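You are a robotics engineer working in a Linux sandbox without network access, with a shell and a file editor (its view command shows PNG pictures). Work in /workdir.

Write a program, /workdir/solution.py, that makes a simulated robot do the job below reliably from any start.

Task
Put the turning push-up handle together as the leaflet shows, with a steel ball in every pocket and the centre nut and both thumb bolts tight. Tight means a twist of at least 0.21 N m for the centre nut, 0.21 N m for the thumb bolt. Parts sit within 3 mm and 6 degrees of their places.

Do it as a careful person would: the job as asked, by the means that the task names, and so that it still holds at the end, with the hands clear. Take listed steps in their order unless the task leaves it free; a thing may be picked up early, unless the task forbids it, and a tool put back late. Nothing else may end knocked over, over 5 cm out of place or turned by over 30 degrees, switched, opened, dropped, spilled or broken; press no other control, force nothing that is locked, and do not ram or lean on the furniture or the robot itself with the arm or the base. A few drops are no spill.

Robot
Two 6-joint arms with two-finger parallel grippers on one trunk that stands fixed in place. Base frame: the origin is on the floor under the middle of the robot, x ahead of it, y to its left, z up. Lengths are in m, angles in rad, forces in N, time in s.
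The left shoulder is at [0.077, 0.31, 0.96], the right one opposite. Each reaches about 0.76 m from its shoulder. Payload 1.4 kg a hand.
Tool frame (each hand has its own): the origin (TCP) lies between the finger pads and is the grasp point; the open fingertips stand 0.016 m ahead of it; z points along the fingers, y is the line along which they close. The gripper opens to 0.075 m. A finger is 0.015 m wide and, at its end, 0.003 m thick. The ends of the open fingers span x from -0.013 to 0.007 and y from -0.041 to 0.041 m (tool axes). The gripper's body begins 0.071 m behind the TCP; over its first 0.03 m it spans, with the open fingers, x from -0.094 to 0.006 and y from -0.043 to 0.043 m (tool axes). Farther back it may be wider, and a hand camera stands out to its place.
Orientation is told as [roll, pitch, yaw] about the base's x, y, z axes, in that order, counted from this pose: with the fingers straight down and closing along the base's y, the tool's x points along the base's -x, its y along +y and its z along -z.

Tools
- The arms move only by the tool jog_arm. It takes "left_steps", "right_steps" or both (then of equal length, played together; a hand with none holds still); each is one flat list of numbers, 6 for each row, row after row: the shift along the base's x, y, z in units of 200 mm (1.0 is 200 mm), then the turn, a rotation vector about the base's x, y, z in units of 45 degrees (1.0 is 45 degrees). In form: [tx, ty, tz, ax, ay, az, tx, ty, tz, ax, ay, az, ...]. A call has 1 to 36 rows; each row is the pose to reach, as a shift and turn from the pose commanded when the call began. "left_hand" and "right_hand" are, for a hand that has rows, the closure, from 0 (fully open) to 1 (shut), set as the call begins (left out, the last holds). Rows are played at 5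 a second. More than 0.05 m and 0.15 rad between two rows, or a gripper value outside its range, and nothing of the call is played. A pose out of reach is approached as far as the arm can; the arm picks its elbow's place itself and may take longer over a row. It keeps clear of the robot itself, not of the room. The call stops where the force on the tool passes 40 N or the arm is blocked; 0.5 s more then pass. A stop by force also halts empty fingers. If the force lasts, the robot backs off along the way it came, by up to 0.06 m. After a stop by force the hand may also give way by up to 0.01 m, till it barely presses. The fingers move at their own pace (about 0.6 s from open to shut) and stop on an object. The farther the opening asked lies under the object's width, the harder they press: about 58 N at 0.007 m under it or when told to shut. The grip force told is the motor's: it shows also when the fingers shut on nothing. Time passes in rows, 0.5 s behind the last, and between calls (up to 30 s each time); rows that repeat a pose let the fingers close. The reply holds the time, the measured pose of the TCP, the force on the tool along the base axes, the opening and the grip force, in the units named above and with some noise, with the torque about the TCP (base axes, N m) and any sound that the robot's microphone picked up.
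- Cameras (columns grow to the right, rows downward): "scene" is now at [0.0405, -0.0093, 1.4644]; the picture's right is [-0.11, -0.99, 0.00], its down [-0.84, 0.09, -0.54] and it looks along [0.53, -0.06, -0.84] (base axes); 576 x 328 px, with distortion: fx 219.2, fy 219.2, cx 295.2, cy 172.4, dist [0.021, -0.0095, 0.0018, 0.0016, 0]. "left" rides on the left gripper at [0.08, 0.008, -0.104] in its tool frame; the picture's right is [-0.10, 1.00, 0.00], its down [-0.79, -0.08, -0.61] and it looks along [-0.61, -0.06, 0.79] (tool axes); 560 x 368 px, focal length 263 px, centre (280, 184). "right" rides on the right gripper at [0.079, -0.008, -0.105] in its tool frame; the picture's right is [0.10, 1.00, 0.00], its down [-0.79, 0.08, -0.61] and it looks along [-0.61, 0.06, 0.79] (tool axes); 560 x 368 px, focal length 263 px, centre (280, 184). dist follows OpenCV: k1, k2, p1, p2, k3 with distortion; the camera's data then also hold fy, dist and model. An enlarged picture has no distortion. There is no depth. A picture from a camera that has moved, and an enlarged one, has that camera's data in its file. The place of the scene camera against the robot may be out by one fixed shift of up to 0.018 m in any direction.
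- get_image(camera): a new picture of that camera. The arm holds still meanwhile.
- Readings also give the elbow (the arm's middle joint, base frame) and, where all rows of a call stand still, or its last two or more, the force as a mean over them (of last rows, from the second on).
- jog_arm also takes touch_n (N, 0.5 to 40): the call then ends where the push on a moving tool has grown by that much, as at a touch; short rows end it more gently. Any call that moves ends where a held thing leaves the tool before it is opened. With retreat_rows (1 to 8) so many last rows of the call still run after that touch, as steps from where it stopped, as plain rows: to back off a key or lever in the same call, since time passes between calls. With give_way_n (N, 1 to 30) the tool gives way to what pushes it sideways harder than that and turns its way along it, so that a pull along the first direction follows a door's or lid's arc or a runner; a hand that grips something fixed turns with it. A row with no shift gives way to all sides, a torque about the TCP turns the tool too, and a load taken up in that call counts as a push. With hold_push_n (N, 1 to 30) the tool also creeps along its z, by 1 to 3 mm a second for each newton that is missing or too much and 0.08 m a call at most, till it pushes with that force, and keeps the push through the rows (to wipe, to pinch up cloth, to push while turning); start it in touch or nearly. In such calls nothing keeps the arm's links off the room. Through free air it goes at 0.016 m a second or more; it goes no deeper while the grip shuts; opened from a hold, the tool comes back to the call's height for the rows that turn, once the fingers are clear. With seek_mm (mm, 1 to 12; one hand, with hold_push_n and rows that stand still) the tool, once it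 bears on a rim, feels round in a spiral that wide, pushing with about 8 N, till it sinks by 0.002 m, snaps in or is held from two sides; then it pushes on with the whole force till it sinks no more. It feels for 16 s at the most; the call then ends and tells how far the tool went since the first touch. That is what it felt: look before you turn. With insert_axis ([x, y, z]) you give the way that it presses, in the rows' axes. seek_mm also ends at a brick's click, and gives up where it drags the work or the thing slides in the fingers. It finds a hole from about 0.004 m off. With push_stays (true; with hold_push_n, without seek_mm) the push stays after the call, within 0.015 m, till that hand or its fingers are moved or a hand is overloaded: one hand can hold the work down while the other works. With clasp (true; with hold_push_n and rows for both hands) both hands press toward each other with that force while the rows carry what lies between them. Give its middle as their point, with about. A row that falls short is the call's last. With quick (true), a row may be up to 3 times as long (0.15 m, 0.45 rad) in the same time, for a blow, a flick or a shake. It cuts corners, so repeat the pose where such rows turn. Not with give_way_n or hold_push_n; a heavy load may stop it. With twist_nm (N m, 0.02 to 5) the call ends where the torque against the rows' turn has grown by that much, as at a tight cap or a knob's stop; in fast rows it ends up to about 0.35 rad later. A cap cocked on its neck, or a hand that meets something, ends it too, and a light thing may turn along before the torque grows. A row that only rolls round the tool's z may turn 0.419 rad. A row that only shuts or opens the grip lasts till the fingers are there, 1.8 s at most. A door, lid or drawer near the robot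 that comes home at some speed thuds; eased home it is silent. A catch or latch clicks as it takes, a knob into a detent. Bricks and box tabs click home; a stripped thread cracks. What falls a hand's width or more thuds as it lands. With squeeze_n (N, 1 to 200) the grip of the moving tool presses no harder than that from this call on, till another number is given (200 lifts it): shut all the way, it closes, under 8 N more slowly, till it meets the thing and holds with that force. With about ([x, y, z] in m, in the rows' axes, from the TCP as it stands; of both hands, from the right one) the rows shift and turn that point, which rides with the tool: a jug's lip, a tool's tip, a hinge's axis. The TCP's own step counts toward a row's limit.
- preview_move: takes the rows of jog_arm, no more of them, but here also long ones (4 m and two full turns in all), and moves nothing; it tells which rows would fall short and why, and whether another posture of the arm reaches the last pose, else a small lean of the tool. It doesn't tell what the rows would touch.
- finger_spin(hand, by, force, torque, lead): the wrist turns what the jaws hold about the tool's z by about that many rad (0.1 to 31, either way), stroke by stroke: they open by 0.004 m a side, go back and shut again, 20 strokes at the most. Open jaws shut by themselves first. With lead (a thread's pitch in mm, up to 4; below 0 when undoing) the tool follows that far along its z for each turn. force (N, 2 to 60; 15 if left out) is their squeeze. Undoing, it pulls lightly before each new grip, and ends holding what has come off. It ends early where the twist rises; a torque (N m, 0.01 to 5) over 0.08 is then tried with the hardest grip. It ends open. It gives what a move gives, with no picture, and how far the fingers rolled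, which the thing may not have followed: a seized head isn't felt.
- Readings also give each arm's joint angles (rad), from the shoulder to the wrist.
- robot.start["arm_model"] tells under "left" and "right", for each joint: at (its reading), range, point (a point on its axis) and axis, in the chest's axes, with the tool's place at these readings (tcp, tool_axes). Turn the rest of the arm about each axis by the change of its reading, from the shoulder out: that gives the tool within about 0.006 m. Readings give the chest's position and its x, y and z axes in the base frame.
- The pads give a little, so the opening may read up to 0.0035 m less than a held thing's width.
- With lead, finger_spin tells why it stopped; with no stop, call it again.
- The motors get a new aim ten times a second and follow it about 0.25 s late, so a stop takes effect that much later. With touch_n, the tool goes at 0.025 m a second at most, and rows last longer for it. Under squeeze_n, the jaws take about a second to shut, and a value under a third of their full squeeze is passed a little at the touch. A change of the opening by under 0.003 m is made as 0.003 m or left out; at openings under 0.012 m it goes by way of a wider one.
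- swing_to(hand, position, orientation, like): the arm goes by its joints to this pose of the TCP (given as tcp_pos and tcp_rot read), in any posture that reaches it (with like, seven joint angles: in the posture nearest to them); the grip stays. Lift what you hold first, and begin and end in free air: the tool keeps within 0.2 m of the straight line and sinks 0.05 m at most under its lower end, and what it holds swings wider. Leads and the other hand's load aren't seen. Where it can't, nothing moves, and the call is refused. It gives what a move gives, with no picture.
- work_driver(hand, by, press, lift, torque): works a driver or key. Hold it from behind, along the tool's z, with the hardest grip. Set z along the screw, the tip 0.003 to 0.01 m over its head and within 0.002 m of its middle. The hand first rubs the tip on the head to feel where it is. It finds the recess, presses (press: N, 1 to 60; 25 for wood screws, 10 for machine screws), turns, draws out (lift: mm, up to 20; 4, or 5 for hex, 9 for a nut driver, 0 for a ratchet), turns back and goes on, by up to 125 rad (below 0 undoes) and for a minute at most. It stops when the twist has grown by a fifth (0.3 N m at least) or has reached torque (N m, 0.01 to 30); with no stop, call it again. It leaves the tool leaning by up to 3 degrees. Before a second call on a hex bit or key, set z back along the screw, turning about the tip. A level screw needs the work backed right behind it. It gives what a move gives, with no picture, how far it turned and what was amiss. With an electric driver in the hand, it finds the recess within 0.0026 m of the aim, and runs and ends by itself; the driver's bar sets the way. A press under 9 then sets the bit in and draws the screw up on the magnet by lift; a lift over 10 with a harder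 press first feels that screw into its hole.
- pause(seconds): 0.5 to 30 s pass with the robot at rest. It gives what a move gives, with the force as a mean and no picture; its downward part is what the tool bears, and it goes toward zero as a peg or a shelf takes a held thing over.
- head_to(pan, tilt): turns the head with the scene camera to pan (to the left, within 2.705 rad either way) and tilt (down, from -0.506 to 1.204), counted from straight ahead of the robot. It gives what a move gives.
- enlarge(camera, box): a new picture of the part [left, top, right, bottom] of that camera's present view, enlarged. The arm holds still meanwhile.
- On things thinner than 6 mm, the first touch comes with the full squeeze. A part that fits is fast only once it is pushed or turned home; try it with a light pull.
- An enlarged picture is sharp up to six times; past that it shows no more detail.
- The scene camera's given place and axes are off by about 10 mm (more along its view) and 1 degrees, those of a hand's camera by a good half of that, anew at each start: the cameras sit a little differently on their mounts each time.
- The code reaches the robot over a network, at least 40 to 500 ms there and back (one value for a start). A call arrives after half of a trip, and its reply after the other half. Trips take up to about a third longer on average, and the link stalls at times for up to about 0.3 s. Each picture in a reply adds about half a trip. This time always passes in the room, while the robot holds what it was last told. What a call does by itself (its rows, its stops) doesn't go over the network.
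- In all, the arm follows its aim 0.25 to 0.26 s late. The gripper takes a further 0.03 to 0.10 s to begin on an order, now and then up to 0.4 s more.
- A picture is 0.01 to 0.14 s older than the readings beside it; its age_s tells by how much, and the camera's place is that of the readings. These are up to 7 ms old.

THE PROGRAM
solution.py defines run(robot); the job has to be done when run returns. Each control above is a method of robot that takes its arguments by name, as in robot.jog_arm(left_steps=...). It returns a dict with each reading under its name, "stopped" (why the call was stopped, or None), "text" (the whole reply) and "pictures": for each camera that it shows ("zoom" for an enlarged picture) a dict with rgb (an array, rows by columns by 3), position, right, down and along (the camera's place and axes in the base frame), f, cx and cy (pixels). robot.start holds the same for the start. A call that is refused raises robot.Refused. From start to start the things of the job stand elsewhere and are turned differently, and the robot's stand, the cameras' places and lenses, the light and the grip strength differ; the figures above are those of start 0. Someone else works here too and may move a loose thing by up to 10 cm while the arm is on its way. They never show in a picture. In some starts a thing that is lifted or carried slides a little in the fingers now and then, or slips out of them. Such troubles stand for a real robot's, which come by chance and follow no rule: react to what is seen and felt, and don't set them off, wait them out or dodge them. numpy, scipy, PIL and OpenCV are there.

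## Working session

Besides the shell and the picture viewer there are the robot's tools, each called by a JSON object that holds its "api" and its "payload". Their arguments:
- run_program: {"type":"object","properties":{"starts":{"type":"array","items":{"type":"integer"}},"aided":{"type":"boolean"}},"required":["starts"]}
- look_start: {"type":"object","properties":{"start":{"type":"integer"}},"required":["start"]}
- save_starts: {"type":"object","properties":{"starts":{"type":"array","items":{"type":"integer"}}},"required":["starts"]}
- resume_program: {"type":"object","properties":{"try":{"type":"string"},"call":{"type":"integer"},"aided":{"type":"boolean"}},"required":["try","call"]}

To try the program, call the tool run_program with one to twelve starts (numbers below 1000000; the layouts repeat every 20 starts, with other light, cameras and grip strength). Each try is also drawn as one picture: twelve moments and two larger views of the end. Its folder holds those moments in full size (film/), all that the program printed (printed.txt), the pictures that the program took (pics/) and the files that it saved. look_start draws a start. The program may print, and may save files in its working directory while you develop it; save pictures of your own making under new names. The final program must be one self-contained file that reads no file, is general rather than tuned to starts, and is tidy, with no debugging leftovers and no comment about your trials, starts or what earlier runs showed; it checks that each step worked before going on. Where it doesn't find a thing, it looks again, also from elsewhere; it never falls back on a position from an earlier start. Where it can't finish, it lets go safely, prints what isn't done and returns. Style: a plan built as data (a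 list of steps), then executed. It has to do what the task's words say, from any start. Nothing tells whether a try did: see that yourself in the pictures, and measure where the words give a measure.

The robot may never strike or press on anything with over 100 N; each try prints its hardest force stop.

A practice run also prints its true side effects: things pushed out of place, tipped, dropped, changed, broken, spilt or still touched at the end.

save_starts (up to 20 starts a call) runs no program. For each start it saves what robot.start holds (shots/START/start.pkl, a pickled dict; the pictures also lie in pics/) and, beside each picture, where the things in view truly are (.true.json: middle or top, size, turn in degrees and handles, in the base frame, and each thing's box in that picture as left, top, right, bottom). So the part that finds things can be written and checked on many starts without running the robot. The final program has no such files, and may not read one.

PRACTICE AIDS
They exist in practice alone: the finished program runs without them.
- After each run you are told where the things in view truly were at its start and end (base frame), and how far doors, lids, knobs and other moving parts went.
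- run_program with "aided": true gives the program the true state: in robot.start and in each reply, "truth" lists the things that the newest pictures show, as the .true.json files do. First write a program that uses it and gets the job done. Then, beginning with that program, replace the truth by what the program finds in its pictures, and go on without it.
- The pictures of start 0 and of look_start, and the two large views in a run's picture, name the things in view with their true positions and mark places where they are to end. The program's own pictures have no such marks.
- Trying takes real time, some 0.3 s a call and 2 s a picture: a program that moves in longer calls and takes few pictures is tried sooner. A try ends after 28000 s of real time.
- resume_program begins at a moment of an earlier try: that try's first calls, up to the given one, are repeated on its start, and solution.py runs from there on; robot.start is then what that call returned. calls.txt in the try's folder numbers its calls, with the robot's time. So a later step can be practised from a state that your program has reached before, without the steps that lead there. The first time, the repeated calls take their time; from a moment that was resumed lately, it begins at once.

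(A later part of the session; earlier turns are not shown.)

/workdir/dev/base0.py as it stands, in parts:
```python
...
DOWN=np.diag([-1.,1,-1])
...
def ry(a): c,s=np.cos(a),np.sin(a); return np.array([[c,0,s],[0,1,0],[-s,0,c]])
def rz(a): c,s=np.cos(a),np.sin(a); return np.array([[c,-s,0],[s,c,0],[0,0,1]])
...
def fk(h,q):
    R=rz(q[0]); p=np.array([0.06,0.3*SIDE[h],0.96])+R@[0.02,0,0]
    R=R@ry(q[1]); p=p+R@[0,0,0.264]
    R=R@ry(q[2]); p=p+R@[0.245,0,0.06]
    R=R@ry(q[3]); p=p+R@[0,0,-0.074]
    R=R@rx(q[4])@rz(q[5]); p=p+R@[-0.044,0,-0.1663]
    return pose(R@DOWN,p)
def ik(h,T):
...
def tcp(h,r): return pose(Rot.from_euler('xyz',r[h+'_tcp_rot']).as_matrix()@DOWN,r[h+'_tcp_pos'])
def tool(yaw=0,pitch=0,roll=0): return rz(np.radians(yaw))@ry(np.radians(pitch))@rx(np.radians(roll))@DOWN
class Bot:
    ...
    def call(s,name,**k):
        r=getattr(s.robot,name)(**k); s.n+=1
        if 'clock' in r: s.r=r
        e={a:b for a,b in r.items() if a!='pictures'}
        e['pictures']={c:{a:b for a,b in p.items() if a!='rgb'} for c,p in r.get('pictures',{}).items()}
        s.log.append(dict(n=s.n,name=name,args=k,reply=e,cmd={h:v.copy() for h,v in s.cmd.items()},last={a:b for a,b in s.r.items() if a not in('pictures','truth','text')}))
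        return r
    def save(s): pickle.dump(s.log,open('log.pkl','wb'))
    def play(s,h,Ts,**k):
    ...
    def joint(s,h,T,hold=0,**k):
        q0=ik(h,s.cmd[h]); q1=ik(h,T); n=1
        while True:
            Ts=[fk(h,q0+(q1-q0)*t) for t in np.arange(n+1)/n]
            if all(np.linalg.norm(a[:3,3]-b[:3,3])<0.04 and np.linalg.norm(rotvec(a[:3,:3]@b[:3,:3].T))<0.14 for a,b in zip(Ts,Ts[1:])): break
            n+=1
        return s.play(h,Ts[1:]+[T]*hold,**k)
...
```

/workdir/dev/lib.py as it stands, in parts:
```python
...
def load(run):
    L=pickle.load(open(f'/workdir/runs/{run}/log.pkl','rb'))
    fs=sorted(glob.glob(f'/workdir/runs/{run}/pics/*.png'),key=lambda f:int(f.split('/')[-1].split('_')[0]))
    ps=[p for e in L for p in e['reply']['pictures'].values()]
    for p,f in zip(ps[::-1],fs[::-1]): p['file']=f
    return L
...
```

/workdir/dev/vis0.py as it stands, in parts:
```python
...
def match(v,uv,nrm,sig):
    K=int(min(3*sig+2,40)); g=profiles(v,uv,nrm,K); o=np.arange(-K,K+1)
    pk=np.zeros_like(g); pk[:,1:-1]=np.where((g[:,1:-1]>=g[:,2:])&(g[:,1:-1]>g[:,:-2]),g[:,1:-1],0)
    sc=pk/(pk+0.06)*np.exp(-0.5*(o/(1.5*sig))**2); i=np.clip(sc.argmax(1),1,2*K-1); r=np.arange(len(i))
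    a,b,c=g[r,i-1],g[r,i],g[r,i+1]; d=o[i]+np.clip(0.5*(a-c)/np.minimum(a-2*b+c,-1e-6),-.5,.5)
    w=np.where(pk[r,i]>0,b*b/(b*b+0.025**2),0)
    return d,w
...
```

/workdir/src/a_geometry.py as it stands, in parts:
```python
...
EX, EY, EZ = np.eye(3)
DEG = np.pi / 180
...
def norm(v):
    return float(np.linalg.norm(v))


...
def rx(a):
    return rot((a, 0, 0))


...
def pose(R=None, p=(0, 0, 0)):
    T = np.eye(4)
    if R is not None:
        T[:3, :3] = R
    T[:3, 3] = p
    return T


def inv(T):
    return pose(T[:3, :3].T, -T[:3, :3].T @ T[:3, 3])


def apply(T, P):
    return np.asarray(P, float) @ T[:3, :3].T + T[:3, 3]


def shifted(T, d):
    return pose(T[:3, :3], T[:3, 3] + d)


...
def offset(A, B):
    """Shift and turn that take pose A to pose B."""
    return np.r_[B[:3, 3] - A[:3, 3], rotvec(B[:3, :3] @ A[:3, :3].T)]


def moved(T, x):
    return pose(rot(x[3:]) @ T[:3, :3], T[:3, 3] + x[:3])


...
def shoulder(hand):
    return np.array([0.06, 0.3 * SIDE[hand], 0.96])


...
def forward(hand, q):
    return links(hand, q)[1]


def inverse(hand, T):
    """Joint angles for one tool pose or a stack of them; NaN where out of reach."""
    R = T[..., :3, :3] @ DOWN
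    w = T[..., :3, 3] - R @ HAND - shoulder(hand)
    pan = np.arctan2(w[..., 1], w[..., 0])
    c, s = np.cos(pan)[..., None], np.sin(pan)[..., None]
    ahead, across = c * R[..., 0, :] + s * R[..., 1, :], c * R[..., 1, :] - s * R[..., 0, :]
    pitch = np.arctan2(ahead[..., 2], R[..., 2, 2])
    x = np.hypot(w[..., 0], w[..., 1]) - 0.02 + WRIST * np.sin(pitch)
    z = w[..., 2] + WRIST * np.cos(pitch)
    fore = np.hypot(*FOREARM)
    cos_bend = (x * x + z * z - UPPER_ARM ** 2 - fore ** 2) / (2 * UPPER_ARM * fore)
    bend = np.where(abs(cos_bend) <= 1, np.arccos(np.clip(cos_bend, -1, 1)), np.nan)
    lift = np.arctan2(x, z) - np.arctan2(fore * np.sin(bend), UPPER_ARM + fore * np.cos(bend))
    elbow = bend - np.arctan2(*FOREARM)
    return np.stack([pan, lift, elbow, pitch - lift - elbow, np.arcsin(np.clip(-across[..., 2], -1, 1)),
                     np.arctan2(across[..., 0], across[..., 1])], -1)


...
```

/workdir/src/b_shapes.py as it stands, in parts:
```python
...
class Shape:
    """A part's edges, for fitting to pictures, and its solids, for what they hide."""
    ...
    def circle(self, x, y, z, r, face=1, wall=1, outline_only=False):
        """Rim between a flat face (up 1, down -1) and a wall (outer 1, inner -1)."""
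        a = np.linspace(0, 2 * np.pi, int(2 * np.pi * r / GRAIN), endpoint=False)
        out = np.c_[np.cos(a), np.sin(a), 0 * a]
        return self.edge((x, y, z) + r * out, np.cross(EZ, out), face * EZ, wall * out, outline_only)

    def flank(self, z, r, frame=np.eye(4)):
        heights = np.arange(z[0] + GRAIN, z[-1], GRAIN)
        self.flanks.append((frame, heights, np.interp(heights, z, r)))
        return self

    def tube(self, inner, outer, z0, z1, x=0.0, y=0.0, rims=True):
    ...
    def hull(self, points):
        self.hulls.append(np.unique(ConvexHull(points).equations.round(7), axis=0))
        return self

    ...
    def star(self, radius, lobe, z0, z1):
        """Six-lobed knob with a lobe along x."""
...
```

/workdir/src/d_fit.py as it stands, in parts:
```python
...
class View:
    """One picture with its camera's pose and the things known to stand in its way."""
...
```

View /workdir/pics/m.png

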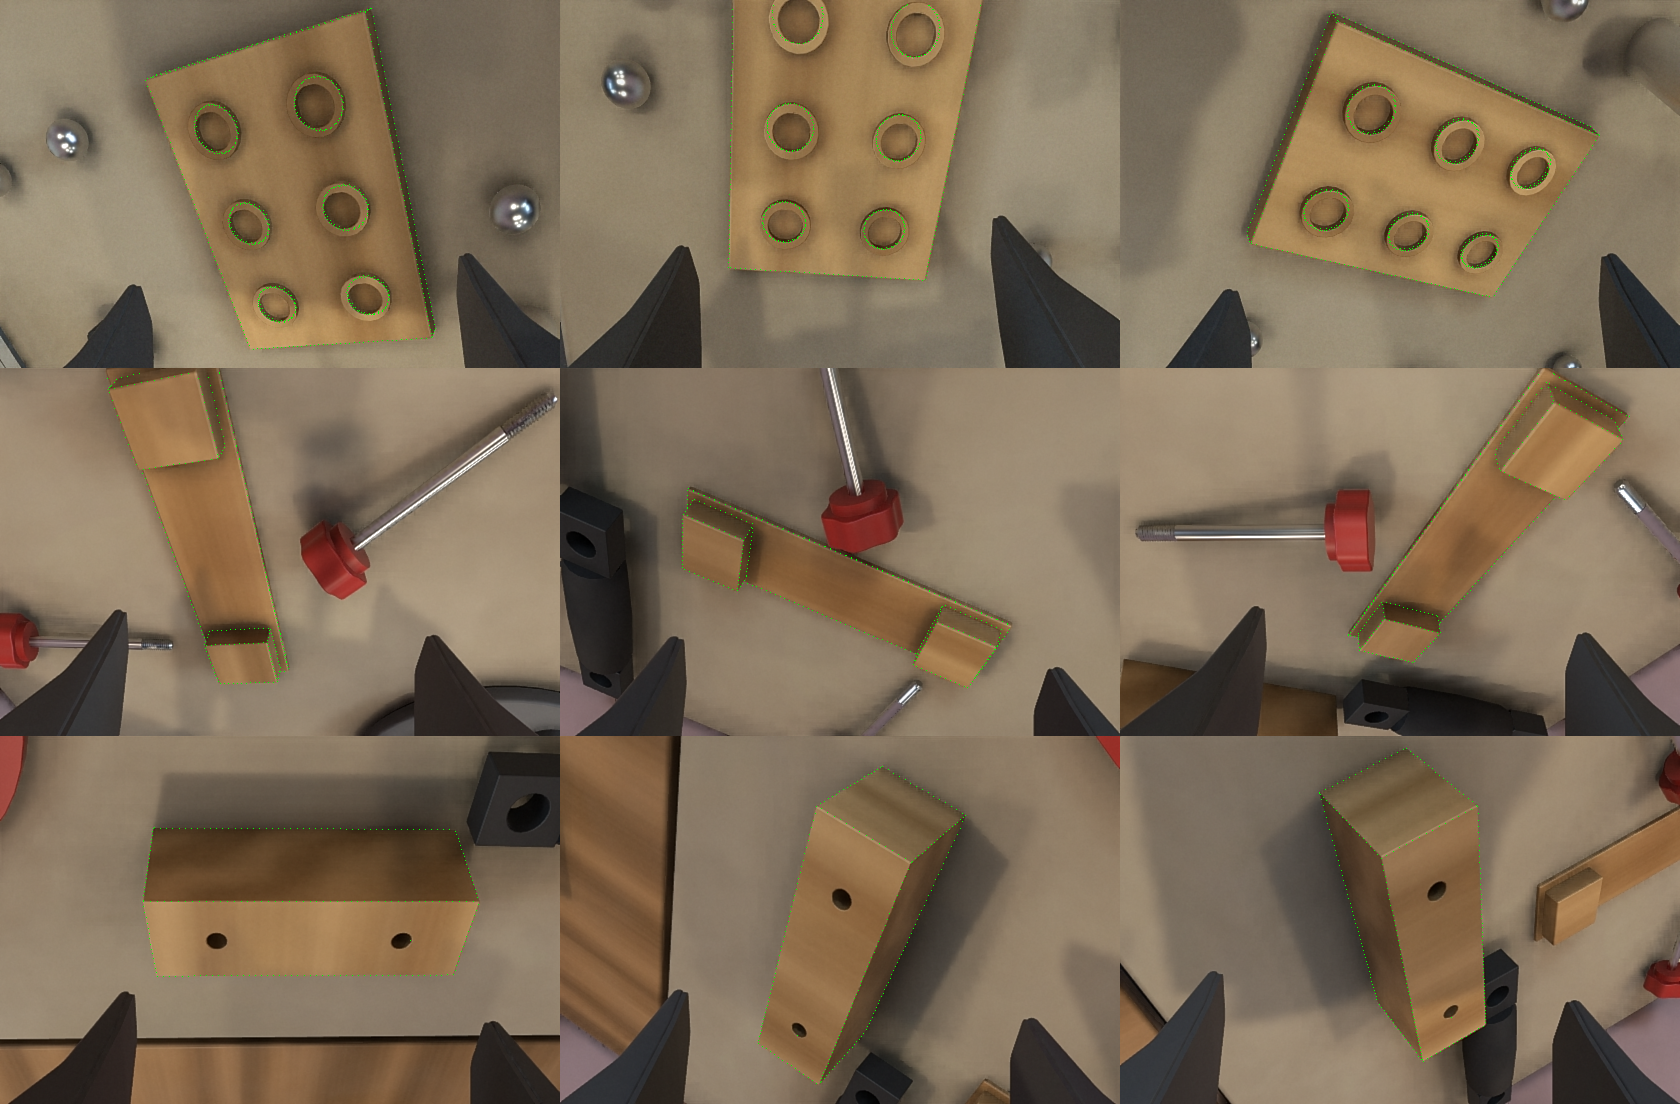

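```bash
cd /workdir/dev; cat > t14.py <<'E'
from lib import *
import re,ast
S={};cur=None
for l in open('../pics/survey.txt'):
    if l.startswith('=='): cur=int(l.split()[1]); S[cur]=[]
    else:
        m=re.match(r'\s+(.*?) (\[.*?\]) (\[.*?\]|None) (\S+) (\S+)',l); S[cur].append((m[1],np.array(ast.literal_eval(m[2])),m[4],m[5]))
pickle.dump(S,open('survey.pkl','wb'))
for s,L in S.items():
    d=lambda c:(norm(c[:2]-shoulder('left')[:2]),norm(c[:2]-shoulder('right')[:2]))
    f=lambda n,i:' '.join('%.2f'%(min(d(c)) if i is None else d(c)[i]) for a,c,_,_ in L if a==n)
    print(s,'base',f('handle base',0),f('handle base',1),'| disc',f('turning disc',1),'bar',f('grip bar',1),[t for a,c,y,t in L if a=='grip bar'],'bolts',f('thumb bolt',1),'| bush',f('bronze bush',None),'nut',f('centre nut',None),'up',f('upright',None),'balls',f('steel ball',None))
E
python3 t14.py
```

```text
0 base 0.56 0.50 | disc 0.33 bar 0.63 ['0'] bolts 0.48 0.65 | bush 0.50 nut 0.49 up 0.31 0.31 balls 0.32 0.38 0.45 0.50 0.53
1 base 0.50 0.52 | disc 0.56 bar 0.60 ['0'] bolts 0.35 0.41 | bush 0.45 nut 0.32 up 0.33 0.47 balls 0.31 0.26 0.39 0.32 0.36 0.42
2 base 0.46 0.53 | disc 0.40 bar 0.53 ['10'] bolts 0.43 0.70 | bush 0.57 nut 0.47 up 0.39 0.43 balls 0.30 0.36 0.46 0.47 0.54
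3 base 0.35 0.53 | disc 0.32 bar 0.47 ['0'] bolts 0.47 0.55 | bush 0.16 nut 0.32 up 0.32 0.39 balls 0.23 0.23 0.24 0.30 0.35 0.36
4 base 0.46 0.54 | disc 0.35 bar 0.62 ['45'] bolts 0.44 0.49 | bush 0.38 nut 0.37 up 0.29 0.47 balls 0.25 0.33 0.37 0.37 0.41 0.49
5 base 0.45 0.60 | disc 0.38 bar 0.56 ['0'] bolts 0.63 0.68 | bush 0.31 nut 0.42 up 0.27 0.36 balls 0.32 0.34 0.45 0.43 0.45 0.50
6 base 0.58 0.49 | disc 0.39 bar 0.64 ['0'] bolts 0.47 0.66 | bush 0.37 nut 0.52 up 0.37 0.50 balls 0.38 0.37 0.42 0.46 0.56 0.54
7 base 0.40 0.55 | disc 0.34 bar 0.56 ['0'] bolts 0.26 0.51 | bush 0.25 nut 0.40 up 0.42 0.42 balls 0.34 0.27 0.32 0.37 0.38 0.42
8 base 0.50 0.63 | disc 0.41 bar 0.64 ['0'] bolts 0.49 0.71 | bush 0.36 nut 0.44 up 0.33 0.40 balls 0.33 0.48
9 base 0.58 0.46 | disc 0.35 bar 0.51 ['0'] bolts 0.61 0.61 | bush 0.34 nut 0.48 up 0.26 0.42 balls 0.43 0.46
10 base 0.53 0.50 | disc 0.32 bar 0.59 ['0'] bolts 0.49 0.57 | bush 0.48 nut 0.33 up 0.28 0.42 balls 0.26 0.38 0.38 0.31 0.33 0.43
11 base 0.52 0.60 | disc 0.44 bar  [] bolts 0.42 0.53 | bush 0.51 nut 0.53 up 0.36 0.42 balls 0.34 0.44 0.44 0.50
12 base 0.53 0.46 | disc 0.39 bar 0.40 ['0'] bolts 0.34 0.59 | bush 0.36 nut 0.39 up 0.41 0.46 balls 0.36 0.26 0.30 0.32 0.45 0.46
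13 base 0.49 0.54 | disc 0.42 bar 0.63 ['0'] bolts 0.38 0.61 | bush 0.48 nut 0.42 up 0.33 0.49 balls 0.39 0.41 0.41 0.45 0.51
14 base 0.42 0.57 | disc 0.43 bar 0.63 ['6'] bolts 0.44 0.55 | bush 0.38 nut 0.43 up 0.28 0.48 balls 0.31 0.25 0.30 0.30 0.32 0.43
15 base 0.51 0.55 | disc 0.39 bar 0.70 ['0'] bolts 0.48 0.64 | bush 0.34 nut 0.39 up 0.47 0.53 balls 0.34 0.46 0.45 0.49 0.50 0.51
16 base 0.53 0.49 | disc 0.37 bar  [] bolts 0.47 0.50 | bush 0.50 nut 0.40 up 0.30 0.55 balls 0.41 0.31 0.36 0.41 0.45
17 base 0.54 0.47 | disc 0.39 bar 0.36 ['0'] bolts 0.58 0.61 | bush 0.31 nut 0.46 up 0.27 0.39 balls 0.28 0.40 0.34 0.48 0.45 0.49
18 base 0.51 0.59 | disc 0.41 bar 0.58 ['0'] bolts 0.63 0.67 | bush 0.47 nut 0.36 up 0.47 0.52 balls 0.39 0.41 0.53
19 base 0.48 0.56 | disc 0.34 bar 0.60 ['0'] bolts 0.47 0.62 | bush 0.61 nut 0.32 up 0.30 0.34 balls 0.39 0.40 0.44 0.45 0.48
```

```bash
cd /workdir; cat > solution.py <<'E'
import sys; sys.path.insert(0,'/workdir/dev')
from vis0 import *
def run(robot):
    b=Bot(robot); h='right'; out=[]
    b.joint('left',pose(tool(),[0.25,0.40,1.0]))
    def meas():
        r=b.call('pause',seconds=0.5); return ik(h,tcp(h,r))
    for X in (pose(tool(40),[0.42,-0.10,0.88]),pose(tool(30+90)@np.eye(3),[0.50,-0.03,0.88])):
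        if X[0,3]>.45: X=pose(rz(.55)@ry(-.35)@rz(np.pi/2)@DOWN,[0.50,-0.03,0.88])
        b.joint(h,X,hold=2); q0=ik(h,X); print(np.degrees(q0))
        S=np.radians([0.15,0.15,0.15,0.2,0.2,0.2])
        seq=list(range(0,9))+list(range(7,-9,-1))+list(range(-7,1))
        for k in seq:
            r=b.play(h,[fk(h,q0+S*k)]); a=ik(h,tcp(h,r)); m=meas()
            print(k,np.degrees(a-q0-S*k).round(2),np.degrees(m-q0-S*k).round(2),np.degrees(m-q0).round(2),r[h+'_ft_force'])
        rng=np.random.default_rng(0)
        for amp in ([1,-.8,.65,-.5,.4,-.3,.2,-.1,0],[1,-.5,.25,0]):
          for t in range(5):
            q=q0+np.radians(rng.normal(0,1,6)); r=b.play(h,[fk(h,q+np.radians(1.2)*a) for a in amp]); m=meas(); print('dither',np.degrees(m-q).round(2),((fk(h,m)-fk(h,q))[:3,3]*1000).round(1))
        for n in (1,4):
          for t in range(5):
            qa=q; q=q0+np.radians(rng.normal(0,1.5,6)); r=b.play(h,[fk(h,qa+(q-qa)*(i+1)/n) for i in range(n)]); m=meas(); print('step',n,np.degrees(q-qa).round(1),np.degrees(m-q).round(2))
    b.save()
E
```

```text
(no output)
```

{"api": "run_program", "payload": {"starts": [10], "aided": true}}

```text
start 10: the program crashed; ended at 87 s after 75 calls; force stops 0; side effects: none; picture: runs/007_start10/film.png
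truly, at the start (base frame, m): handle base middle [0.48, -0.025, 0.767], turned -90.0 degrees; steel ball middle [0.29, 0.172, 0.748], turned 173.0 degrees; steel ball middle [0.336, 0.04, 0.748], turned 17.0 degrees; steel ball middle [0.391, 0.312, 0.748], turned 170.0 degrees; steel ball middle [0.477, 0.204, 0.748], turned -116.0 degrees; steel ball middle [0.346, 0.172, 0.756], turned -14.0 degrees; steel ball middle [0.305, -0.012, 0.748], turned 50.0 degrees; bronze bush middle [0.494, 0.101, 0.753], turned -49.0 degrees; turning disc middle [0.377, -0.262, 0.753], turned 4.0 degrees; grip bar middle [0.653, -0.262, 0.756], turned 82.0 degrees; upright middle [0.344, 0.285, 0.77], turned -175.0 degrees; upright middle [0.48, 0.252, 0.77], turned 96.0 degrees; centre nut middle [0.332, -0.107, 0.748], turned 3.0 degrees; thumb bolt middle [0.607, -0.155, 0.749], turned 20.0 degrees; thumb bolt middle [0.552, -0.341, 0.749], turned -86.0 degrees; leaflet middle [0.654, 0.115, 0.882], turned -90.0 degrees
truly, at the end (base frame, m): handle base middle [0.48, -0.025, 0.767], turned -90.0 degrees; steel ball middle [0.29, 0.172, 0.748], turned 173.0 degrees; steel ball middle [0.336, 0.04, 0.748], turned 17.0 degrees; steel ball middle [0.391, 0.312, 0.748], turned 170.0 degrees; steel ball middle [0.477, 0.204, 0.748], turned -116.0 degrees; steel ball middle [0.346, 0.172, 0.756], turned -14.0 degrees; steel ball middle [0.305, -0.012, 0.748], turned 50.0 degrees; bronze bush middle [0.494, 0.101, 0.753], turned -49.0 degrees; turning disc middle [0.377, -0.262, 0.753], turned 4.0 degrees; grip bar middle [0.653, -0.262, 0.756], turned 82.0 degrees; upright middle [0.344, 0.285, 0.77], turned -175.0 degrees; upright middle [0.48, 0.252, 0.77], turned 96.0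 degrees; centre nut middle [0.332, -0.107, 0.748], turned 3.0 degrees; thumb bolt middle [0.607, -0.155, 0.749], turned 20.0 degrees; thumb bolt middle [0.552, -0.341, 0.749], turned -86.0 degrees; leaflet middle [0.654, 0.115, 0.882], turned -90.0 degrees
   0.42  0.1  -0.03  0.23  0.11] [-0.85 -0.63 -0.95 -1.43 -1.17 -1.29] [4.1, 2.0, -0.3]
-8 [ 0.14  0.49 -0.08  0.26  0.25  0.35] [ 0.15  0.54 -0.17  0.3   0.25  0.34] [-1.05 -0.66 -1.37 -1.3  -1.35 -1.26] [-3.2, -1.8, -1.8]
-7 [ 0.15  0.12 -0.18  0.11  0.12  0.1 ] [-0.03  0.14 -0.04  0.08  0.16  0.05] [-1.08 -0.91 -1.09 -1.32 -1.24 -1.35] [5.6, 2.7, 1.1]
-6 [-0.13  0.04 -0.03 -0.02  0.03 -0.19] [-0.13  0.07 -0.11 -0.03  0.04 -0.19] [-1.03 -0.83 -1.01 -1.23 -1.16 -1.39] [-2.5, -1.5, -0.8]
-5 [-0.13 -0.17  0.12 -0.3  -0.19 -0.26] [-0.13 -0.2   0.2  -0.35 -0.19 -0.25] [-0.88 -0.95 -0.55 -1.35 -1.19 -1.25] [0.5, 0.8, 1.3]
-4 [-0.02 -0.34  0.11 -0.5  -0.28 -0.2 ] [-0.05 -0.25  0.05 -0.4  -0.3  -0.16] [-0.65 -0.85 -0.55 -1.2  -1.1  -0.96] [3.3, 1.3, 1.4]
-3 [-0.07 -0.5   0.23 -0.54 -0.37 -0.27] [-0.08 -0.45  0.19 -0.43 -0.39 -0.26] [-0.53 -0.9  -0.26 -1.03 -0.99 -0.86] [1.5, 1.2, 0.4]
-2 [-0.1  -0.02 -0.31  0.12 -0.22 -0.29] [-0.08 -0.19 -0.09 -0.17 -0.29 -0.32] [-0.38 -0.49 -0.39 -0.57 -0.69 -0.72] [-3.4, -2.2, -1.3]
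-1 [ 0.03 -0.21 -0.26 -0.13 -0.43 -0.38] [-0.02 -0.18  0.02 -0.07 -0.38 -0.32] [-0.17 -0.33 -0.13 -0.27 -0.58 -0.52] [6.9, 3.4, 1.1]
0 [-0.1  -0.31  0.33 -0.21 -0.14 -0.19] [-0.1  -0.32  0.4  -0.22 -0.15 -0.3 ] [-0.1  -0.32  0.4  -0.22 -0.15 -0.3 ] [3.1, 0.5, 0.9]
dither [-0.01  0.27 -0.77  0.3  -0.06 -0.08] [1.8 0.8 1.1]
dither [ 0.02  0.17  0.06 -0.05 -0.16  0.06] [-0.1 -0.5 -1.4]
dither [ 0.01  0.03 -0.19 -0.06  0.02  0.04] [0.9 0.6 0.5]
Traceback (most recent call last):
  File "solution.py", line 19, in run
    q=q0+np.radians(rng.normal(0,1,6)); r=b.play(h,[fk(h,q+np.radians(1.2)*a) for a in amp]); m=meas(); print('dither',np.degrees(m-q).round(2),((fk(h,m)-fk(h,q))[:3,3]*1000).round(1))
                                          ~~~~~~^^^^^^^^^^^^^^^^^^^^^^^^^^^^^^^^^^^^^^^^^^^^
  File "/workdir/dev/base0.py", line 58, in play
    r=s.call('jog_arm',**{h+'_steps':[float(x) for x in rows]},**k)
  File "/workdir/dev/base0.py", line 45, in call
    r=getattr(s.robot,name)(**k); s.n+=1
Refused: row 1 steps farther than a row can; nothing moved
```

```bash
cd /workdir; head -36 runs/007_start10/printed.txt
```

```text
[ 30.1065  44.3304 -24.0718 -20.2586  -0.       9.8935]
0 [-0.12 -0.56  0.45  0.02  0.19 -0.4 ] [-0.12 -0.56  0.45  0.02  0.19 -0.4 ] [-0.12 -0.56  0.45  0.02  0.19 -0.4 ] [-1.7, -0.9, -0.1]
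1 [-0.21 -0.43  0.16  0.04  0.04  0.08] [-0.12 -0.48  0.23 -0.09  0.06  0.1 ] [ 0.03 -0.33  0.38  0.11  0.26  0.3 ] [-1.4, -1.4, -0.1]
2 [-0.12 -0.58  0.5  -0.51 -0.07  0.05] [-0.15 -0.52  0.57 -0.47 -0.1  -0.04] [ 0.15 -0.22  0.87 -0.07  0.3   0.36] [2.0, 1.0, 1.2]
3 [-0.31 -0.41  0.36 -0.29  0.   -0.12] [-0.16 -0.55  0.49 -0.53 -0.07 -0.09] [ 0.29 -0.1   0.94  0.07  0.53  0.51] [-7.1, -3.8, -1.1]
4 [-0.17 -0.52  0.31 -0.55 -0.1  -0.15] [-0.18 -0.44  0.18 -0.38 -0.12 -0.14] [0.42 0.16 0.78 0.42 0.68 0.66] [-0.2, -2.0, 0.4]
5 [-0.27 -0.44  0.2  -0.45 -0.12 -0.18] [-0.26 -0.35  0.08 -0.32 -0.14 -0.13] [0.49 0.4  0.83 0.68 0.86 0.87] [-0.2, -1.2, 0.1]
6 [-0.19 -0.21  0.08 -0.16 -0.21 -0.1 ] [-0.22 -0.19 -0.   -0.16 -0.2  -0.07] [0.68 0.71 0.9  1.04 1.   1.13] [-5.8, -3.8, -1.2]
7 [-0.19 -0.28 -0.08 -0.3  -0.32 -0.27] [-0.2  -0.21 -0.12 -0.08 -0.25 -0.26] [0.85 0.84 0.93 1.32 1.15 1.14] [3.6, 1.9, 1.1]
8 [-0.13 -0.32  0.15 -0.42 -0.35 -0.28] [-0.14 -0.29  0.11 -0.31 -0.36 -0.39] [1.06 0.91 1.31 1.29 1.24 1.21] [2.0, 1.9, 0.7]
7 [-0.03 -0.08  0.09  0.   -0.15 -0.32] [-0.02 -0.1   0.13 -0.02 -0.16 -0.28] [1.03 0.95 1.18 1.38 1.24 1.12] [-0.1, -0.5, -0.5]
6 [ 0.07  0.05 -0.01  0.15 -0.07 -0.07] [ 0.08  0.1  -0.07  0.23 -0.08 -0.08] [0.98 1.   0.83 1.43 1.12 1.12] [0.2, 0.0, -0.4]
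5 [ 0.13  0.15  0.18  0.1  -0.05  0.11] [ 0.15  0.24  0.07  0.23 -0.07  0.09] [0.9  0.99 0.82 1.23 0.93 1.09] [1.5, 1.4, 0.4]
4 [0.08 0.24 0.17 0.24 0.21 0.22] [0.11 0.2  0.18 0.14 0.17 0.19] [0.71 0.8  0.78 0.94 0.97 0.99] [-1.3, -0.9, -1.2]
3 [0.27 0.32 0.05 0.3  0.1  0.04] [ 0.28  0.36 -0.02  0.33  0.1   0.03] [0.73 0.81 0.43 0.93 0.7  0.63] [-1.3, 0.5, -0.4]
2 [ 0.09  0.43 -0.35  0.08  0.2   0.12] [ 0.1   0.47 -0.31  0.17  0.17  0.22] [ 0.4   0.77 -0.01  0.57  0.57  0.62] [5.5, 3.3, 0.3]
1 [0.24 0.37 0.07 0.23 0.11 0.2 ] [0.25 0.38 0.04 0.19 0.12 0.2 ] [0.4  0.53 0.19 0.39 0.32 0.4 ] [-1.0, -0.7, -0.4]
0 [ 0.22  0.63 -0.63  0.56  0.19  0.4 ] [ 0.2   0.53 -0.51  0.41  0.1   0.19] [ 0.2   0.53 -0.51  0.41  0.1   0.19] [-1.5, -0.8, -0.8]
-1 [ 0.32  0.53 -0.23  0.53  0.14  0.08] [ 0.21  0.45 -0.09  0.26  0.18  0.13] [ 0.06  0.3  -0.24  0.06 -0.02 -0.07] [-2.5, -2.4, -1.1]
-2 [ 0.26  0.37 -0.02  0.19  0.07  0.03] [ 0.16  0.45 -0.06  0.28  0.17  0.13] [-0.14  0.15 -0.36 -0.12 -0.23 -0.27] [4.1, 2.5, -0.1]
-3 [0.19 0.58 0.03 0.52 0.14 0.17] [0.2  0.47 0.18 0.36 0.16 0.15] [-0.25  0.02 -0.27 -0.24 -0.44 -0.45] [-0.5, -0.3, -0.6]
-4 [ 0.17  0.22  0.3  -0.01  0.23  0.13] [ 0.17  0.19  0.32 -0.11  0.25  0.13] [-0.43 -0.41 -0.28 -0.91 -0.55 -0.67] [-3.1, -2.0, -1.2]
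-5 [ 0.1   0.34  0.31 -0.06  0.32  0.21] [ 0.11  0.35  0.29 -0.05  0.32  0.2 ] [-0.64 -0.4  -0.46 -1.05 -0.68 -0.8 ] [-1.1, 1.0, -0.6]
-6 [ 0.15  0.3  -0.01  0.02  0.29  0.33] [ 0.15  0.36 -0.14  0.09  0.28  0.11] [-0.75 -0.54 -1.04 -1.11 -0.92 -1.09] [-0.6, 0.1, -0.2]
-7 [ 0.26  0.47 -0.05  0.18  0.22  0.16] [ 0.2   0.42  0.1  -0.03  0.23  0.11] [-0.85 -0.63 -0.95 -1.43 -1.17 -1.29] [4.1, 2.0, -0.3]
-8 [ 0.14  0.49 -0.08  0.26  0.25  0.35] [ 0.15  0.54 -0.17  0.3   0.25  0.34] [-1.05 -0.66 -1.37 -1.3  -1.35 -1.26] [-3.2, -1.8, -1.8]
-7 [ 0.15  0.12 -0.18  0.11  0.12  0.1 ] [-0.03  0.14 -0.04  0.08  0.16  0.05] [-1.08 -0.91 -1.09 -1.32 -1.24 -1.35] [5.6, 2.7, 1.1]
-6 [-0.13  0.04 -0.03 -0.02  0.03 -0.19] [-0.13  0.07 -0.11 -0.03  0.04 -0.19] [-1.03 -0.83 -1.01 -1.23 -1.16 -1.39] [-2.5, -1.5, -0.8]
-5 [-0.13 -0.17  0.12 -0.3  -0.19 -0.26] [-0.13 -0.2   0.2  -0.35 -0.19 -0.25] [-0.88 -0.95 -0.55 -1.35 -1.19 -1.25] [0.5, 0.8, 1.3]
-4 [-0.02 -0.34  0.11 -0.5  -0.28 -0.2 ] [-0.05 -0.25  0.05 -0.4  -0.3  -0.16] [-0.65 -0.85 -0.55 -1.2  -1.1  -0.96] [3.3, 1.3, 1.4]
-3 [-0.07 -0.5   0.23 -0.54 -0.37 -0.27] [-0.08 -0.45  0.19 -0.43 -0.39 -0.26] [-0.53 -0.9  -0.26 -1.03 -0.99 -0.86] [1.5, 1.2, 0.4]
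-2 [-0.1  -0.02 -0.31  0.12 -0.22 -0.29] [-0.08 -0.19 -0.09 -0.17 -0.29 -0.32] [-0.38 -0.49 -0.39 -0.57 -0.69 -0.72] [-3.4, -2.2, -1.3]
-1 [ 0.03 -0.21 -0.26 -0.13 -0.43 -0.38] [-0.02 -0.18  0.02 -0.07 -0.38 -0.32] [-0.17 -0.33 -0.13 -0.27 -0.58 -0.52] [6.9, 3.4, 1.1]
0 [-0.1  -0.31  0.33 -0.21 -0.14 -0.19] [-0.1  -0.32  0.4  -0.22 -0.15 -0.3 ] [-0.1  -0.32  0.4  -0.22 -0.15 -0.3 ] [3.1, 0.5, 0.9]
dither [-0.01  0.27 -0.77  0.3  -0.06 -0.08] [1.8 0.8 1.1]
dither [ 0.02  0.17  0.06 -0.05 -0.16  0.06] [-0.1 -0.5 -1.4]
```

```bash
cd /workdir; cat > src/c_parts.py <<'E'
# ---------------------------------------------------------------- the parts

POCKETS = [0.052 * rz(k * np.pi / 3)[:, 0] for k in range(6)]
PLATE_TOP, STUD_STEP, STUD_TOP = 0.010, 0.036, 0.054
BALL_RADIUS = 0.008
SOCKET_X, SOCKET_FLOOR, SOCKET_TOP = 0.055, 0.017, 0.0255
SHOULDER, SPIGOT_TOP = 0.055, 0.061
BAR_HALF = 0.0077
BOLT_SHANK, BOLT_LENGTH = 0.0753, 0.091
ALONG_X = pose(ry(np.pi / 2))


@dataclass(eq=False)
class Kind:
    name: str
    shape: Shape
    solids: list        # frame, half sizes and whether it is a cylinder along z
    height: float       # of its middle over its origin
    radius: float       # of a sphere round it
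    fold: int           # its symmetry about z, 0 for a round part
    clear: float = 0.5  # the share of its edges that a true fit finds


def cylinder(r, z0, z1, x=0.0, y=0.0, frame=np.eye(4)):
    return frame @ pose(p=(x, y, (z0 + z1) / 2)), np.array([r, r, (z1 - z0) / 2]), True


def brick(low, high):
    return pose(p=np.add(low, high) / 2), np.subtract(high, low) / 2, False


def base_kind():
    shape = Shape().tube(0, 0.0797, 0, 0.0086, rims=False).circle(0, 0, 0.0086, 0.0797).circle(0, 0, 0, 0.0797, -1)
    for x, y, _ in POCKETS:
        shape.tube(0.0085, 0.0123, PLATE_TOP, 0.0145, x, y)
    shape.tube(0, 0.0059, PLATE_TOP, STUD_STEP, rims=False).circle(0, 0, STUD_STEP, 0.0059)
    shape.tube(0, 0.004, STUD_STEP, STUD_TOP, rims=False)
    solids = [cylinder(0.08, 0, PLATE_TOP), cylinder(0.006, 0, STUD_TOP)]
    return Kind("base", shape, solids + [cylinder(0.0123, 0, 0.0145, x, y) for x, y, _ in POCKETS], 0.012, 0.082, 6)


def ball_kind():
    shape = Shape()
    shape.sphere = 0.0078
    return Kind("ball", shape, [cylinder(BALL_RADIUS, -BALL_RADIUS, BALL_RADIUS)], 0, 0.008, 0, 0.35)


def disc_kind():
    shape, solids = Shape().tube(0.01055, 0.074, 0, 0.008), [cylinder(0.074, 0, 0.008)]
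    for x in (SOCKET_X, -SOCKET_X):
        shape.tube(0, 0.0159, 0.008, SOCKET_FLOOR, x, rims=False)
        shape.tube(0.0116, 0.0159, SOCKET_FLOOR, SOCKET_TOP, x, rims=False)
        shape.circle(x, 0, SOCKET_TOP, 0.0159).circle(x, 0, SOCKET_TOP, 0.0116, 1, -1).circle(x, 0, 0.008, 0.0159, -1)
        shape.circle(x, 0, SOCKET_FLOOR, 0.0032, 1, -1).circle(x, 0, SOCKET_FLOOR, 0.0116, -1, -1)
        solids.append(cylinder(0.016, 0, SOCKET_TOP, x))
    return Kind("disc", shape, solids, 0.01, 0.076, 2, 0.4)


def bar_kind():
    x = np.linspace(-0.0402, 0.0402, 21)
    r = 0.0148 + 0.0013 * np.cos(x / 0.0402 * np.pi / 2)
    shape, solids = Shape().flank(x[1:-1], r[1:-1], ALONG_X), [cylinder(0.0163, -0.04, 0.04, frame=ALONG_X)]
    shape.hull([rx(a) @ (u, v, 0) for u, v in zip(x[::5], r[::5]) for a in np.arange(16) * np.pi / 8])
    for side in (1, -1):
        ends = sorted((side * 0.0402, side * 0.0698))
        low, high = (ends[0], -0.0129, -BAR_HALF), (ends[1], 0.0129, BAR_HALF)
        shape.box(low, high)
        for face in (1, -1):
            shape.circle(side * SOCKET_X, 0, face * BAR_HALF, 0.0068, face, 0.0)
        solids.append(brick(low, high))
    return Kind("bar", shape, solids, 0, 0.072, 2)


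def bolt_kind():
    shape = Shape().star(0.01375, 0.0008, 0.0794, BOLT_LENGTH).tube(0, 0.0103, BOLT_SHANK, 0.0794)
    shape.tube(0, 0.0028, 0.002, BOLT_SHANK, rims=False).circle(0, 0, 0.0004, 0.0015, -1)
    solids = [cylinder(0.003, 0, BOLT_SHANK), cylinder(0.0145, 0.079, BOLT_LENGTH), cylinder(0.0103, 0.075, 0.08)]
    return Kind("bolt", shape, solids, BOLT_LENGTH / 2, 0.049, 6, 0.45)


def fixture_kind(name, boxes, rings=()):
    shape = Shape()
    for low, high in boxes:
        shape.box(low, high)
    for x, y in rings:
        shape.tube(0.0083, 0.011, 0.008, 0.011, x, y)
    solids = [brick(*box) for box in boxes] + [cylinder(0.011, 0, 0.011, x, y) for x, y in rings]
    return Kind(name, shape, solids, boxes[-1][1][2] / 2, norm(boxes[0][1]), 2, 0.4)


BASE, BALL, DISC, BAR, BOLT = base_kind(), ball_kind(), disc_kind(), bar_kind(), bolt_kind()
BUSH = Kind("bush", Shape().tube(0.0065, 0.0099, 0, 0.026), [cylinder(0.01, 0, 0.026)], 0.013, 0.017, 0, 0.6)
NUT = Kind("nut", Shape().star(0.01468, 0.0009, 0.0058, 0.0166).circle(0, 0, 0.0166, 0.004, 1, -1),
           [cylinder(0.0155, 0, 0.0166)], 0.0083, 0.018, 6)
UPRIGHT = Kind("upright", Shape().tube(0, 0.0108, 0, SHOULDER).tube(0.00365, 0.0061, SHOULDER, SPIGOT_TOP),
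               [cylinder(0.011, 0, SHOULDER), cylinder(0.006, 0, SPIGOT_TOP)], 0.0305, 0.033, 0, 0.4)
TRAY_RINGS = list(itertools.product((-0.036, 0, 0.036), (-0.02, 0.02)))
TRAY = fixture_kind("tray", [((-0.057, -0.041, 0), (0.057, 0.041, 0.008))], TRAY_RINGS)
REST = fixture_kind("rest", [((-0.075, -0.02, 0), (0.075, 0.02, 0.003)),
                             ((-0.072, -0.016, 0.003), (-0.044, 0.016, 0.014)),
                             ((0.044, -0.016, 0.003), (0.072, 0.016, 0.014))])
BLOCK = fixture_kind("block", [((-0.06, -0.018, 0), (0.06, 0.018, 0.045))])


@dataclass(eq=False)
class Thing:
    kind: Kind
    pose: np.ndarray
    seat: str = None    # its place in the handle, once it is there

    @property
    def middle(self):
        return apply(self.pose, self.kind.height * EZ)

    def solids(self):
        return [(self.pose @ frame, half, is_round) for frame, half, is_round in self.kind.solids]


def distance_to(solids, P):
    """Signed distance of points from the nearest of the solids."""
    flat = P.reshape(-1, 3).astype(np.float32)
    best = np.full(len(flat), 1.0, np.float32)
    low, high = flat.min(0), flat.max(0)
    for T, half, is_round in solids:
        if norm(np.clip(T[:3, 3], low, high) - T[:3, 3]) > norm(half) + 0.12:
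            continue
        Q = abs((flat - T[:3, 3].astype(np.float32)) @ T[:3, :3].astype(np.float32))
        a, b, c = (Q[:, k] - np.float32(half[k]) for k in range(3))
        if is_round:
            a, b = np.hypot(Q[:, 0], Q[:, 1]) - np.float32(half[0]), np.float32(-1)
        outside = np.sqrt(np.maximum(a, 0) ** 2 + np.maximum(b, 0) ** 2 + np.maximum(c, 0) ** 2)
        np.minimum(best, outside + np.minimum(np.maximum(np.maximum(a, b), c), 0), out=best)
    return best.reshape(P.shape[:-1])


# ---------------------------------------------------------------- the gripper

FULL_GAP = 0.075
FINGER_FRONT = 0.0066
FINGER = np.array([(0.016, -0.005, 0.003), (0.008, -0.012, 0.0042), (0.0, -0.0195, 0.0057),    # z, back edge's x
                   (-0.01, -0.028, 0.0075), (-0.021, -0.038, 0.012), (-0.0325, -0.049, 0.017),  # and thickness
                   (-0.045, -0.07, 0.022), (-0.058, -0.094, 0.026)])


def finger_points(gap, side):
    return np.array([(x, side * (gap / 2 + y), z) for z, back, thick in FINGER
                     for x in np.linspace(back, FINGER_FRONT, 3 if z > -0.03 else 5) for y in (0, thick)])


def finger_shape(gap):
    """The fingers' solids, and those of their edges that the hand's camera sees sharply."""
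    lines = [((0.0067, 0.00303, 0.0145), (0.0067, 0.00707, -0.008)),
             ((0.00693, 0.00866, -0.014), (0.00693, 0.01668, -0.033)),
             ((-0.0053, -0.00008, 0.0155), (-0.02961, 0.00065, -0.0115)),
             ((0.0056, -0.00008, 0.016), (-0.0038, -0.00008, 0.016)),
             ((0.0066, 0, 0.016), (0.0066, 0.0018, 0.016))]
    edges, solids = Shape(), Shape()
    for side in (1, -1):
        for line in lines:
            edges.line(*(np.array(line) + (0, gap / 2, 0)) * (1, side, 1))
        points = finger_points(gap, side)
        solids.hull(points[points[:, 2] > -0.015]).hull(points[points[:, 2] < -0.005])
    return edges, solids


def hand_spheres(gap):
    """Centres (tool frame) and radii that cover the fingers, the gripper's body and its camera."""
    fingers = np.vstack([finger_points(gap, side) for side in (1, -1)])
    body = [(x, y, z, 0.02) for x in (-0.076, -0.044, -0.012) for y in (-0.03, 0, 0.03) for z in (-0.088, -0.12)]
    camera = [(0.082, 0, -0.113, 0.026), (0.055, 0, -0.125, 0.02), (0.025, 0, -0.13, 0.02)]
    return np.vstack([np.c_[fingers, np.zeros(len(fingers))], body, camera, [(-0.044, 0, -0.155, 0.05)]])
E
cat > src/e_arm.py <<'E'
# ---------------------------------------------------------------- one arm

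ROW_SHIFT, ROW_TURN = 0.2, np.pi / 4
ERROR_SPREADS = np.r_[np.array([0.7, 0.7, 0.7, 1.5, 2.0, 2.0]) * DEG, [0.008] * 3, [0.006] * 3, [0.5 * DEG] * 3]


def spaced(A, B, step=0.03):
    """Poses along the straight way from A to B, without A."""
    x = offset(A, B)
    count = int(max(1, np.ceil(norm(x[:3]) / step), np.ceil(norm(x[3:]) / 0.12)))
    return [moved(A, x * (k + 1) / count) for k in range(count)]


class Arm:
    """Moves one hand and takes its pictures, all in true poses, with the arm's errors allowed for."""

    def __init__(self, robot, hand):
        self.robot, self.hand = robot, hand
        self.errors = np.zeros(15)      # joint zeros, shoulder's shift, camera's shift and turn on its mount
        self.load, self.grip = None, None
        self.note(robot.start)
        self.aim = self.read
        first = View(robot.start["pictures"][hand])
        self.told_mount, self.f, self.frame = inv(self.read) @ first.told, first.f, first.size

    def note(self, reply):
        R = Rotation.from_euler("xyz", reply[f"{self.hand}_tcp_rot"]).as_matrix()
        self.read = pose(R @ DOWN, reply[f"{self.hand}_tcp_pos"])
        self.gap = reply[f"{self.hand}_finger_gap"]
        self.force = np.array(reply[f"{self.hand}_ft_force"])
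        self.torque = np.array(reply[f"{self.hand}_ft_torque"])

    def true(self, read, errors=None):
        errors = self.errors if errors is None else errors
        return shifted(forward(self.hand, inverse(self.hand, read, True) + errors[:6]), errors[6:9])

    def mount(self, errors=None):
        return moved(self.told_mount, (self.errors if errors is None else errors)[9:])

    def joints(self, T, stretch=False):
        """The joint readings at which the tool truly has the pose (or poses) T."""
        return inverse(self.hand, T - pose(np.zeros((3, 3)), self.errors[6:9]) * (np.arange(4) < 3)[:, None],
                       stretch) - self.errors[:6]

    def at(self, q):
        return shifted(forward(self.hand, q + self.errors[:6]), self.errors[6:9])

    @property
    def tool(self):
        return self.true(self.read)

    @property
    def goal(self):
        return self.true(self.aim)

    @property
    def held(self):
        return self.tool @ self.grip

    def play(self, joints, **options):
        """Runs through rows of joint readings; returns why the robot stopped, if it did."""
        rows = [forward(self.hand, q) for q in joints]
        for first in range(0, len(rows), 36):
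            steps = [offset(self.aim, T) / np.repeat((ROW_SHIFT, ROW_TURN), 3) for T in rows[first:first + 36]]
            reply = self.robot.jog_arm(**{f"{self.hand}_steps": np.ravel(steps).round(6).tolist()}, **options)
            self.note(reply)
            self.aim = rows[first:first + 36][-1]
            self.text = reply["text"]
            if reply["stopped"] or "hold_push_n" in options:
                self.aim = self.read
                return reply["stopped"]
        return None

    def follow(self, poses, **options):
        return self.play(self.joints(np.array(poses), True), **options)

    def line(self, T, step=0.02, **options):
        return self.follow(spaced(self.goal, T, step), **options)

    def sweep(self, waypoints, step=0.035):
        """Moves by the joints through the waypoints, easing in and out."""
        points, rows = [inverse(self.hand, self.aim, True)] + list(waypoints), []
        for a, b in zip(points, points[1:]):
            way = [forward(self.hand, q) for q in np.linspace(a, b, 13)]
            pace = np.max([(norm(x[:3]) / step, norm(x[3:]) / 0.125) for x in map(offset, way, way[1:])])
            count = max(1, int(np.ceil(12 * pace)))
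            shares = np.cumsum(np.r_[0.4, np.ones(count), 0.4])
            rows += [a + (b - a) * share / shares[-1] for share in shares]
        return self.play(rows)

    def open_to(self, gap, rows=1, **options):
        return self.follow([self.goal] * rows, **{f"{self.hand}_hand": float(np.clip(1 - gap / FULL_GAP, 0, 1))},
                           **options)

    def settle(self, T, tolerance=0.0007, tries=6, point=(0, 0, 0)):
        """Nudges the tool till a point on it is where the pose T puts it; the joints stick a little."""
        for _ in range(tries):
            miss = apply(T, point) - apply(self.tool, point)
            if norm(miss[:2]) < tolerance and abs(miss[2]) < 2 * tolerance:
                return True
            self.line(shifted(self.goal, 0.8 * miss))
        return False

    def view(self, point, span):
        """An enlarged picture that shows `span` to all sides of a point."""
        Q = apply(inv(self.tool @ self.mount()), point)
        zoom = np.clip(self.frame[1] / 2 * Q[2] / (self.f * span), 1.0, 6.0)
        size = self.frame / zoom
        corner = np.clip(self.f * Q[:2] / Q[2] + (self.frame - size) / 2, 0, self.frame - size)
        reply = self.robot.enlarge(camera=self.hand, box=np.r_[corner, corner + size].round(2).tolist())
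        view = View(reply["pictures"]["zoom"])
        self.read = view.read = view.told @ inv(self.told_mount)
        view.tool = self.tool
        view.camera, view.screens = view.tool @ self.mount(), [(finger_shape(self.gap)[1], view.tool)]
        return view
E
python3 - <<'E'
import re
s=open('/workdir/src/a_geometry.py').read()
s=s.replace('''def inverse(hand, T):
    """Joint angles for one tool pose or a stack of them; NaN where out of reach."""''','''def inverse(hand, T, stretch=False):
    """Joint angles for one tool pose or a stack of them; out of reach NaN, or the arm stretched toward it."""''')
s=s.replace("np.where(abs(cos_bend) <= 1, np.arccos","np.where((abs(cos_bend) <= 1) | stretch, np.arccos")
open('/workdir/src/a_geometry.py','w').write(s)
E
python3 -c "
import sys; sys.path.insert(0,'dev')
from lib import *
print(len(hand_spheres(.03)))
c=pickle.load(open('dev/cal.pkl','rb'))
for k,v in c.items(): print(k,v['p0'],np.degrees(v['dq']),offset(v['M0'],v['M']), v['M0'][:3,3])
"
```

```text
142
(0, 'left') [ 0.0052 -0.0079 -0.0013] [ 0.5105  0.5518  0.2754  2.0621  1.7645 -1.6627] [-0.004   0.002  -0.0062 -0.0063 -0.0079  0.0257] [ 0.0798  0.0071 -0.1049]
(1, 'left') [-0.0041  0.0015  0.001 ] [ 0.1218 -0.1077  0.9648 -1.8406  0.0967  0.0354] [ 0.0012  0.0018  0.      0.0011 -0.     -0.0008] [ 0.0798  0.0071 -0.1049]
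(10, 'left') [ 0.0059 -0.0034 -0.0002] [-0.15    0.163   0.851   0.9877  2.7077  0.8248] [ 0.007   0.0023 -0.0011  0.0013 -0.0002 -0.0141] [ 0.0798  0.0071 -0.1049]
(0, 'right') [-0.0107 -0.0002  0.0013] [ 0.7065  0.5695 -0.2077 -2.4587 -1.736   0.5355] [-0.01   -0.0076  0.0032 -0.0033  0.0017 -0.0082] [ 0.079  -0.0079 -0.104 ]
(1, 'right') [-0.0126  0.0013  0.0042] [-0.6071  0.0924  0.8672 -2.9524 -0.0897 -1.085 ] [ 0.0111  0.0008 -0.0069  0.0067  0.0069  0.0175] [ 0.079  -0.0079 -0.104 ]
(10, 'right') [ 0.0064 -0.0001  0.0014] [-0.2574  0.1125  0.7604  0.952   0.2848 -0.3551] [ 0.0011  0.0025  0.0044  0.0053 -0.0031  0.0059] [ 0.079  -0.0079 -0.104 ]
```

```bash
cd /workdir/dev; cat t6.py t7.py; python3 -c "
import pickle
P=pickle.load(open('poses.pkl','rb')); print(type(P), list(P)[:5] if isinstance(P,dict) else P[:1])"
```

```text
from t5 import *
cal={}
for h in SIDE:
    M=mount(h)
    for run,rows in out.items():
        R=[r for r in rows if r['h']==h and r['n']>20*(run=='004_start1')]
        Ts=[r['told']@inv(M) for r in R]; qs=[ik(h,T) for T in Ts]
        R,Ts,qs=zip(*[(r,T,q) for r,T,q in zip(R,Ts,qs) if q is not None])
        def res(x):
            o=[]
            for r,T,q in zip(R,Ts,qs):
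                T=fk(h,q+x[9:15]); T[:3,3]+=x[:3]
                C=T@M@step(x[3:9]); E=C@inv(r['true']); c=r['To'][:3,3]
                o.append(np.r_[(apply(E,c)-c)*1000,np.degrees(rotvec(E[:3,:3]))*3])
            return np.r_[np.ravel(o),x*30]
        x=least_squares(res,np.zeros(15),loss='soft_l1').x
        cal[int(run.split('start')[1]),h]=dict(p0=x[:3],M0=M,M=M@step(x[3:9]),dq=x[9:])
        print(run,h,x[:3]*1e3,(M@step(x[3:9]))[:3,3]*1e3,np.degrees(x[6:]))
pickle.dump(cal,open('cal.pkl','wb'))
from vis0 import *
own=tagged('006_start10','own'); g1=tagged('006_start10','g1'); g2=tagged('006_start10','g2')
def ortho(v,T,axis,val,ur,vr,k=4000):
    a=np.arange(ur[0],ur[1],1/k); b=np.arange(vr[0],vr[1],1/k); A,B=np.meshgrid(a,b); P=np.zeros(A.shape+(3,)); P[...,2]=B; P[...,axis]=val; P[...,1-axis]=A
    uv=v.px(apply(T,P)).astype(np.float32); im=cv2.remap(v.rgb,uv[...,0],uv[...,1],cv2.INTER_CUBIC); im=(255*(im/255.)**0.6).astype(np.uint8)
    for t in np.arange(-0.2,0.2,0.01):
        col=(255,255,0) if abs(t)<1e-6 else (0,160,0)
        x=int(round((t-ur[0])*k)); y=int(round((t-vr[0])*k))
        if 0<=x<im.shape[1]: im[::3,x]=col
        if 0<=y<im.shape[0]: im[y,::3]=col
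    return im
ims=[]
for i,G,axis,val,ur,vr,k in ((1,g1,1,0.004,(-0.11,0.11),(-0.13,0.03),4000),(4,g1,0,0.0065,(-0.11,0.11),(-0.13,0.03),4000),(1,g2,1,0.001,(-0.05,0.02),(-0.03,0.03),10000),(5,g2,0,0.0065,(-0.035,0.035),(-0.03,0.03),10000)):
    F,_=calcam(10,'right',view(own[i]).told); v=view(G[i]); _,C=calcam(10,'left',v.told)
    ims.append(ortho(v,inv(C)@F,axis,val,ur,vr,k))
grid(ims,2)
<class 'dict'> ['004_start0', '004_start1', '004_start10']
```

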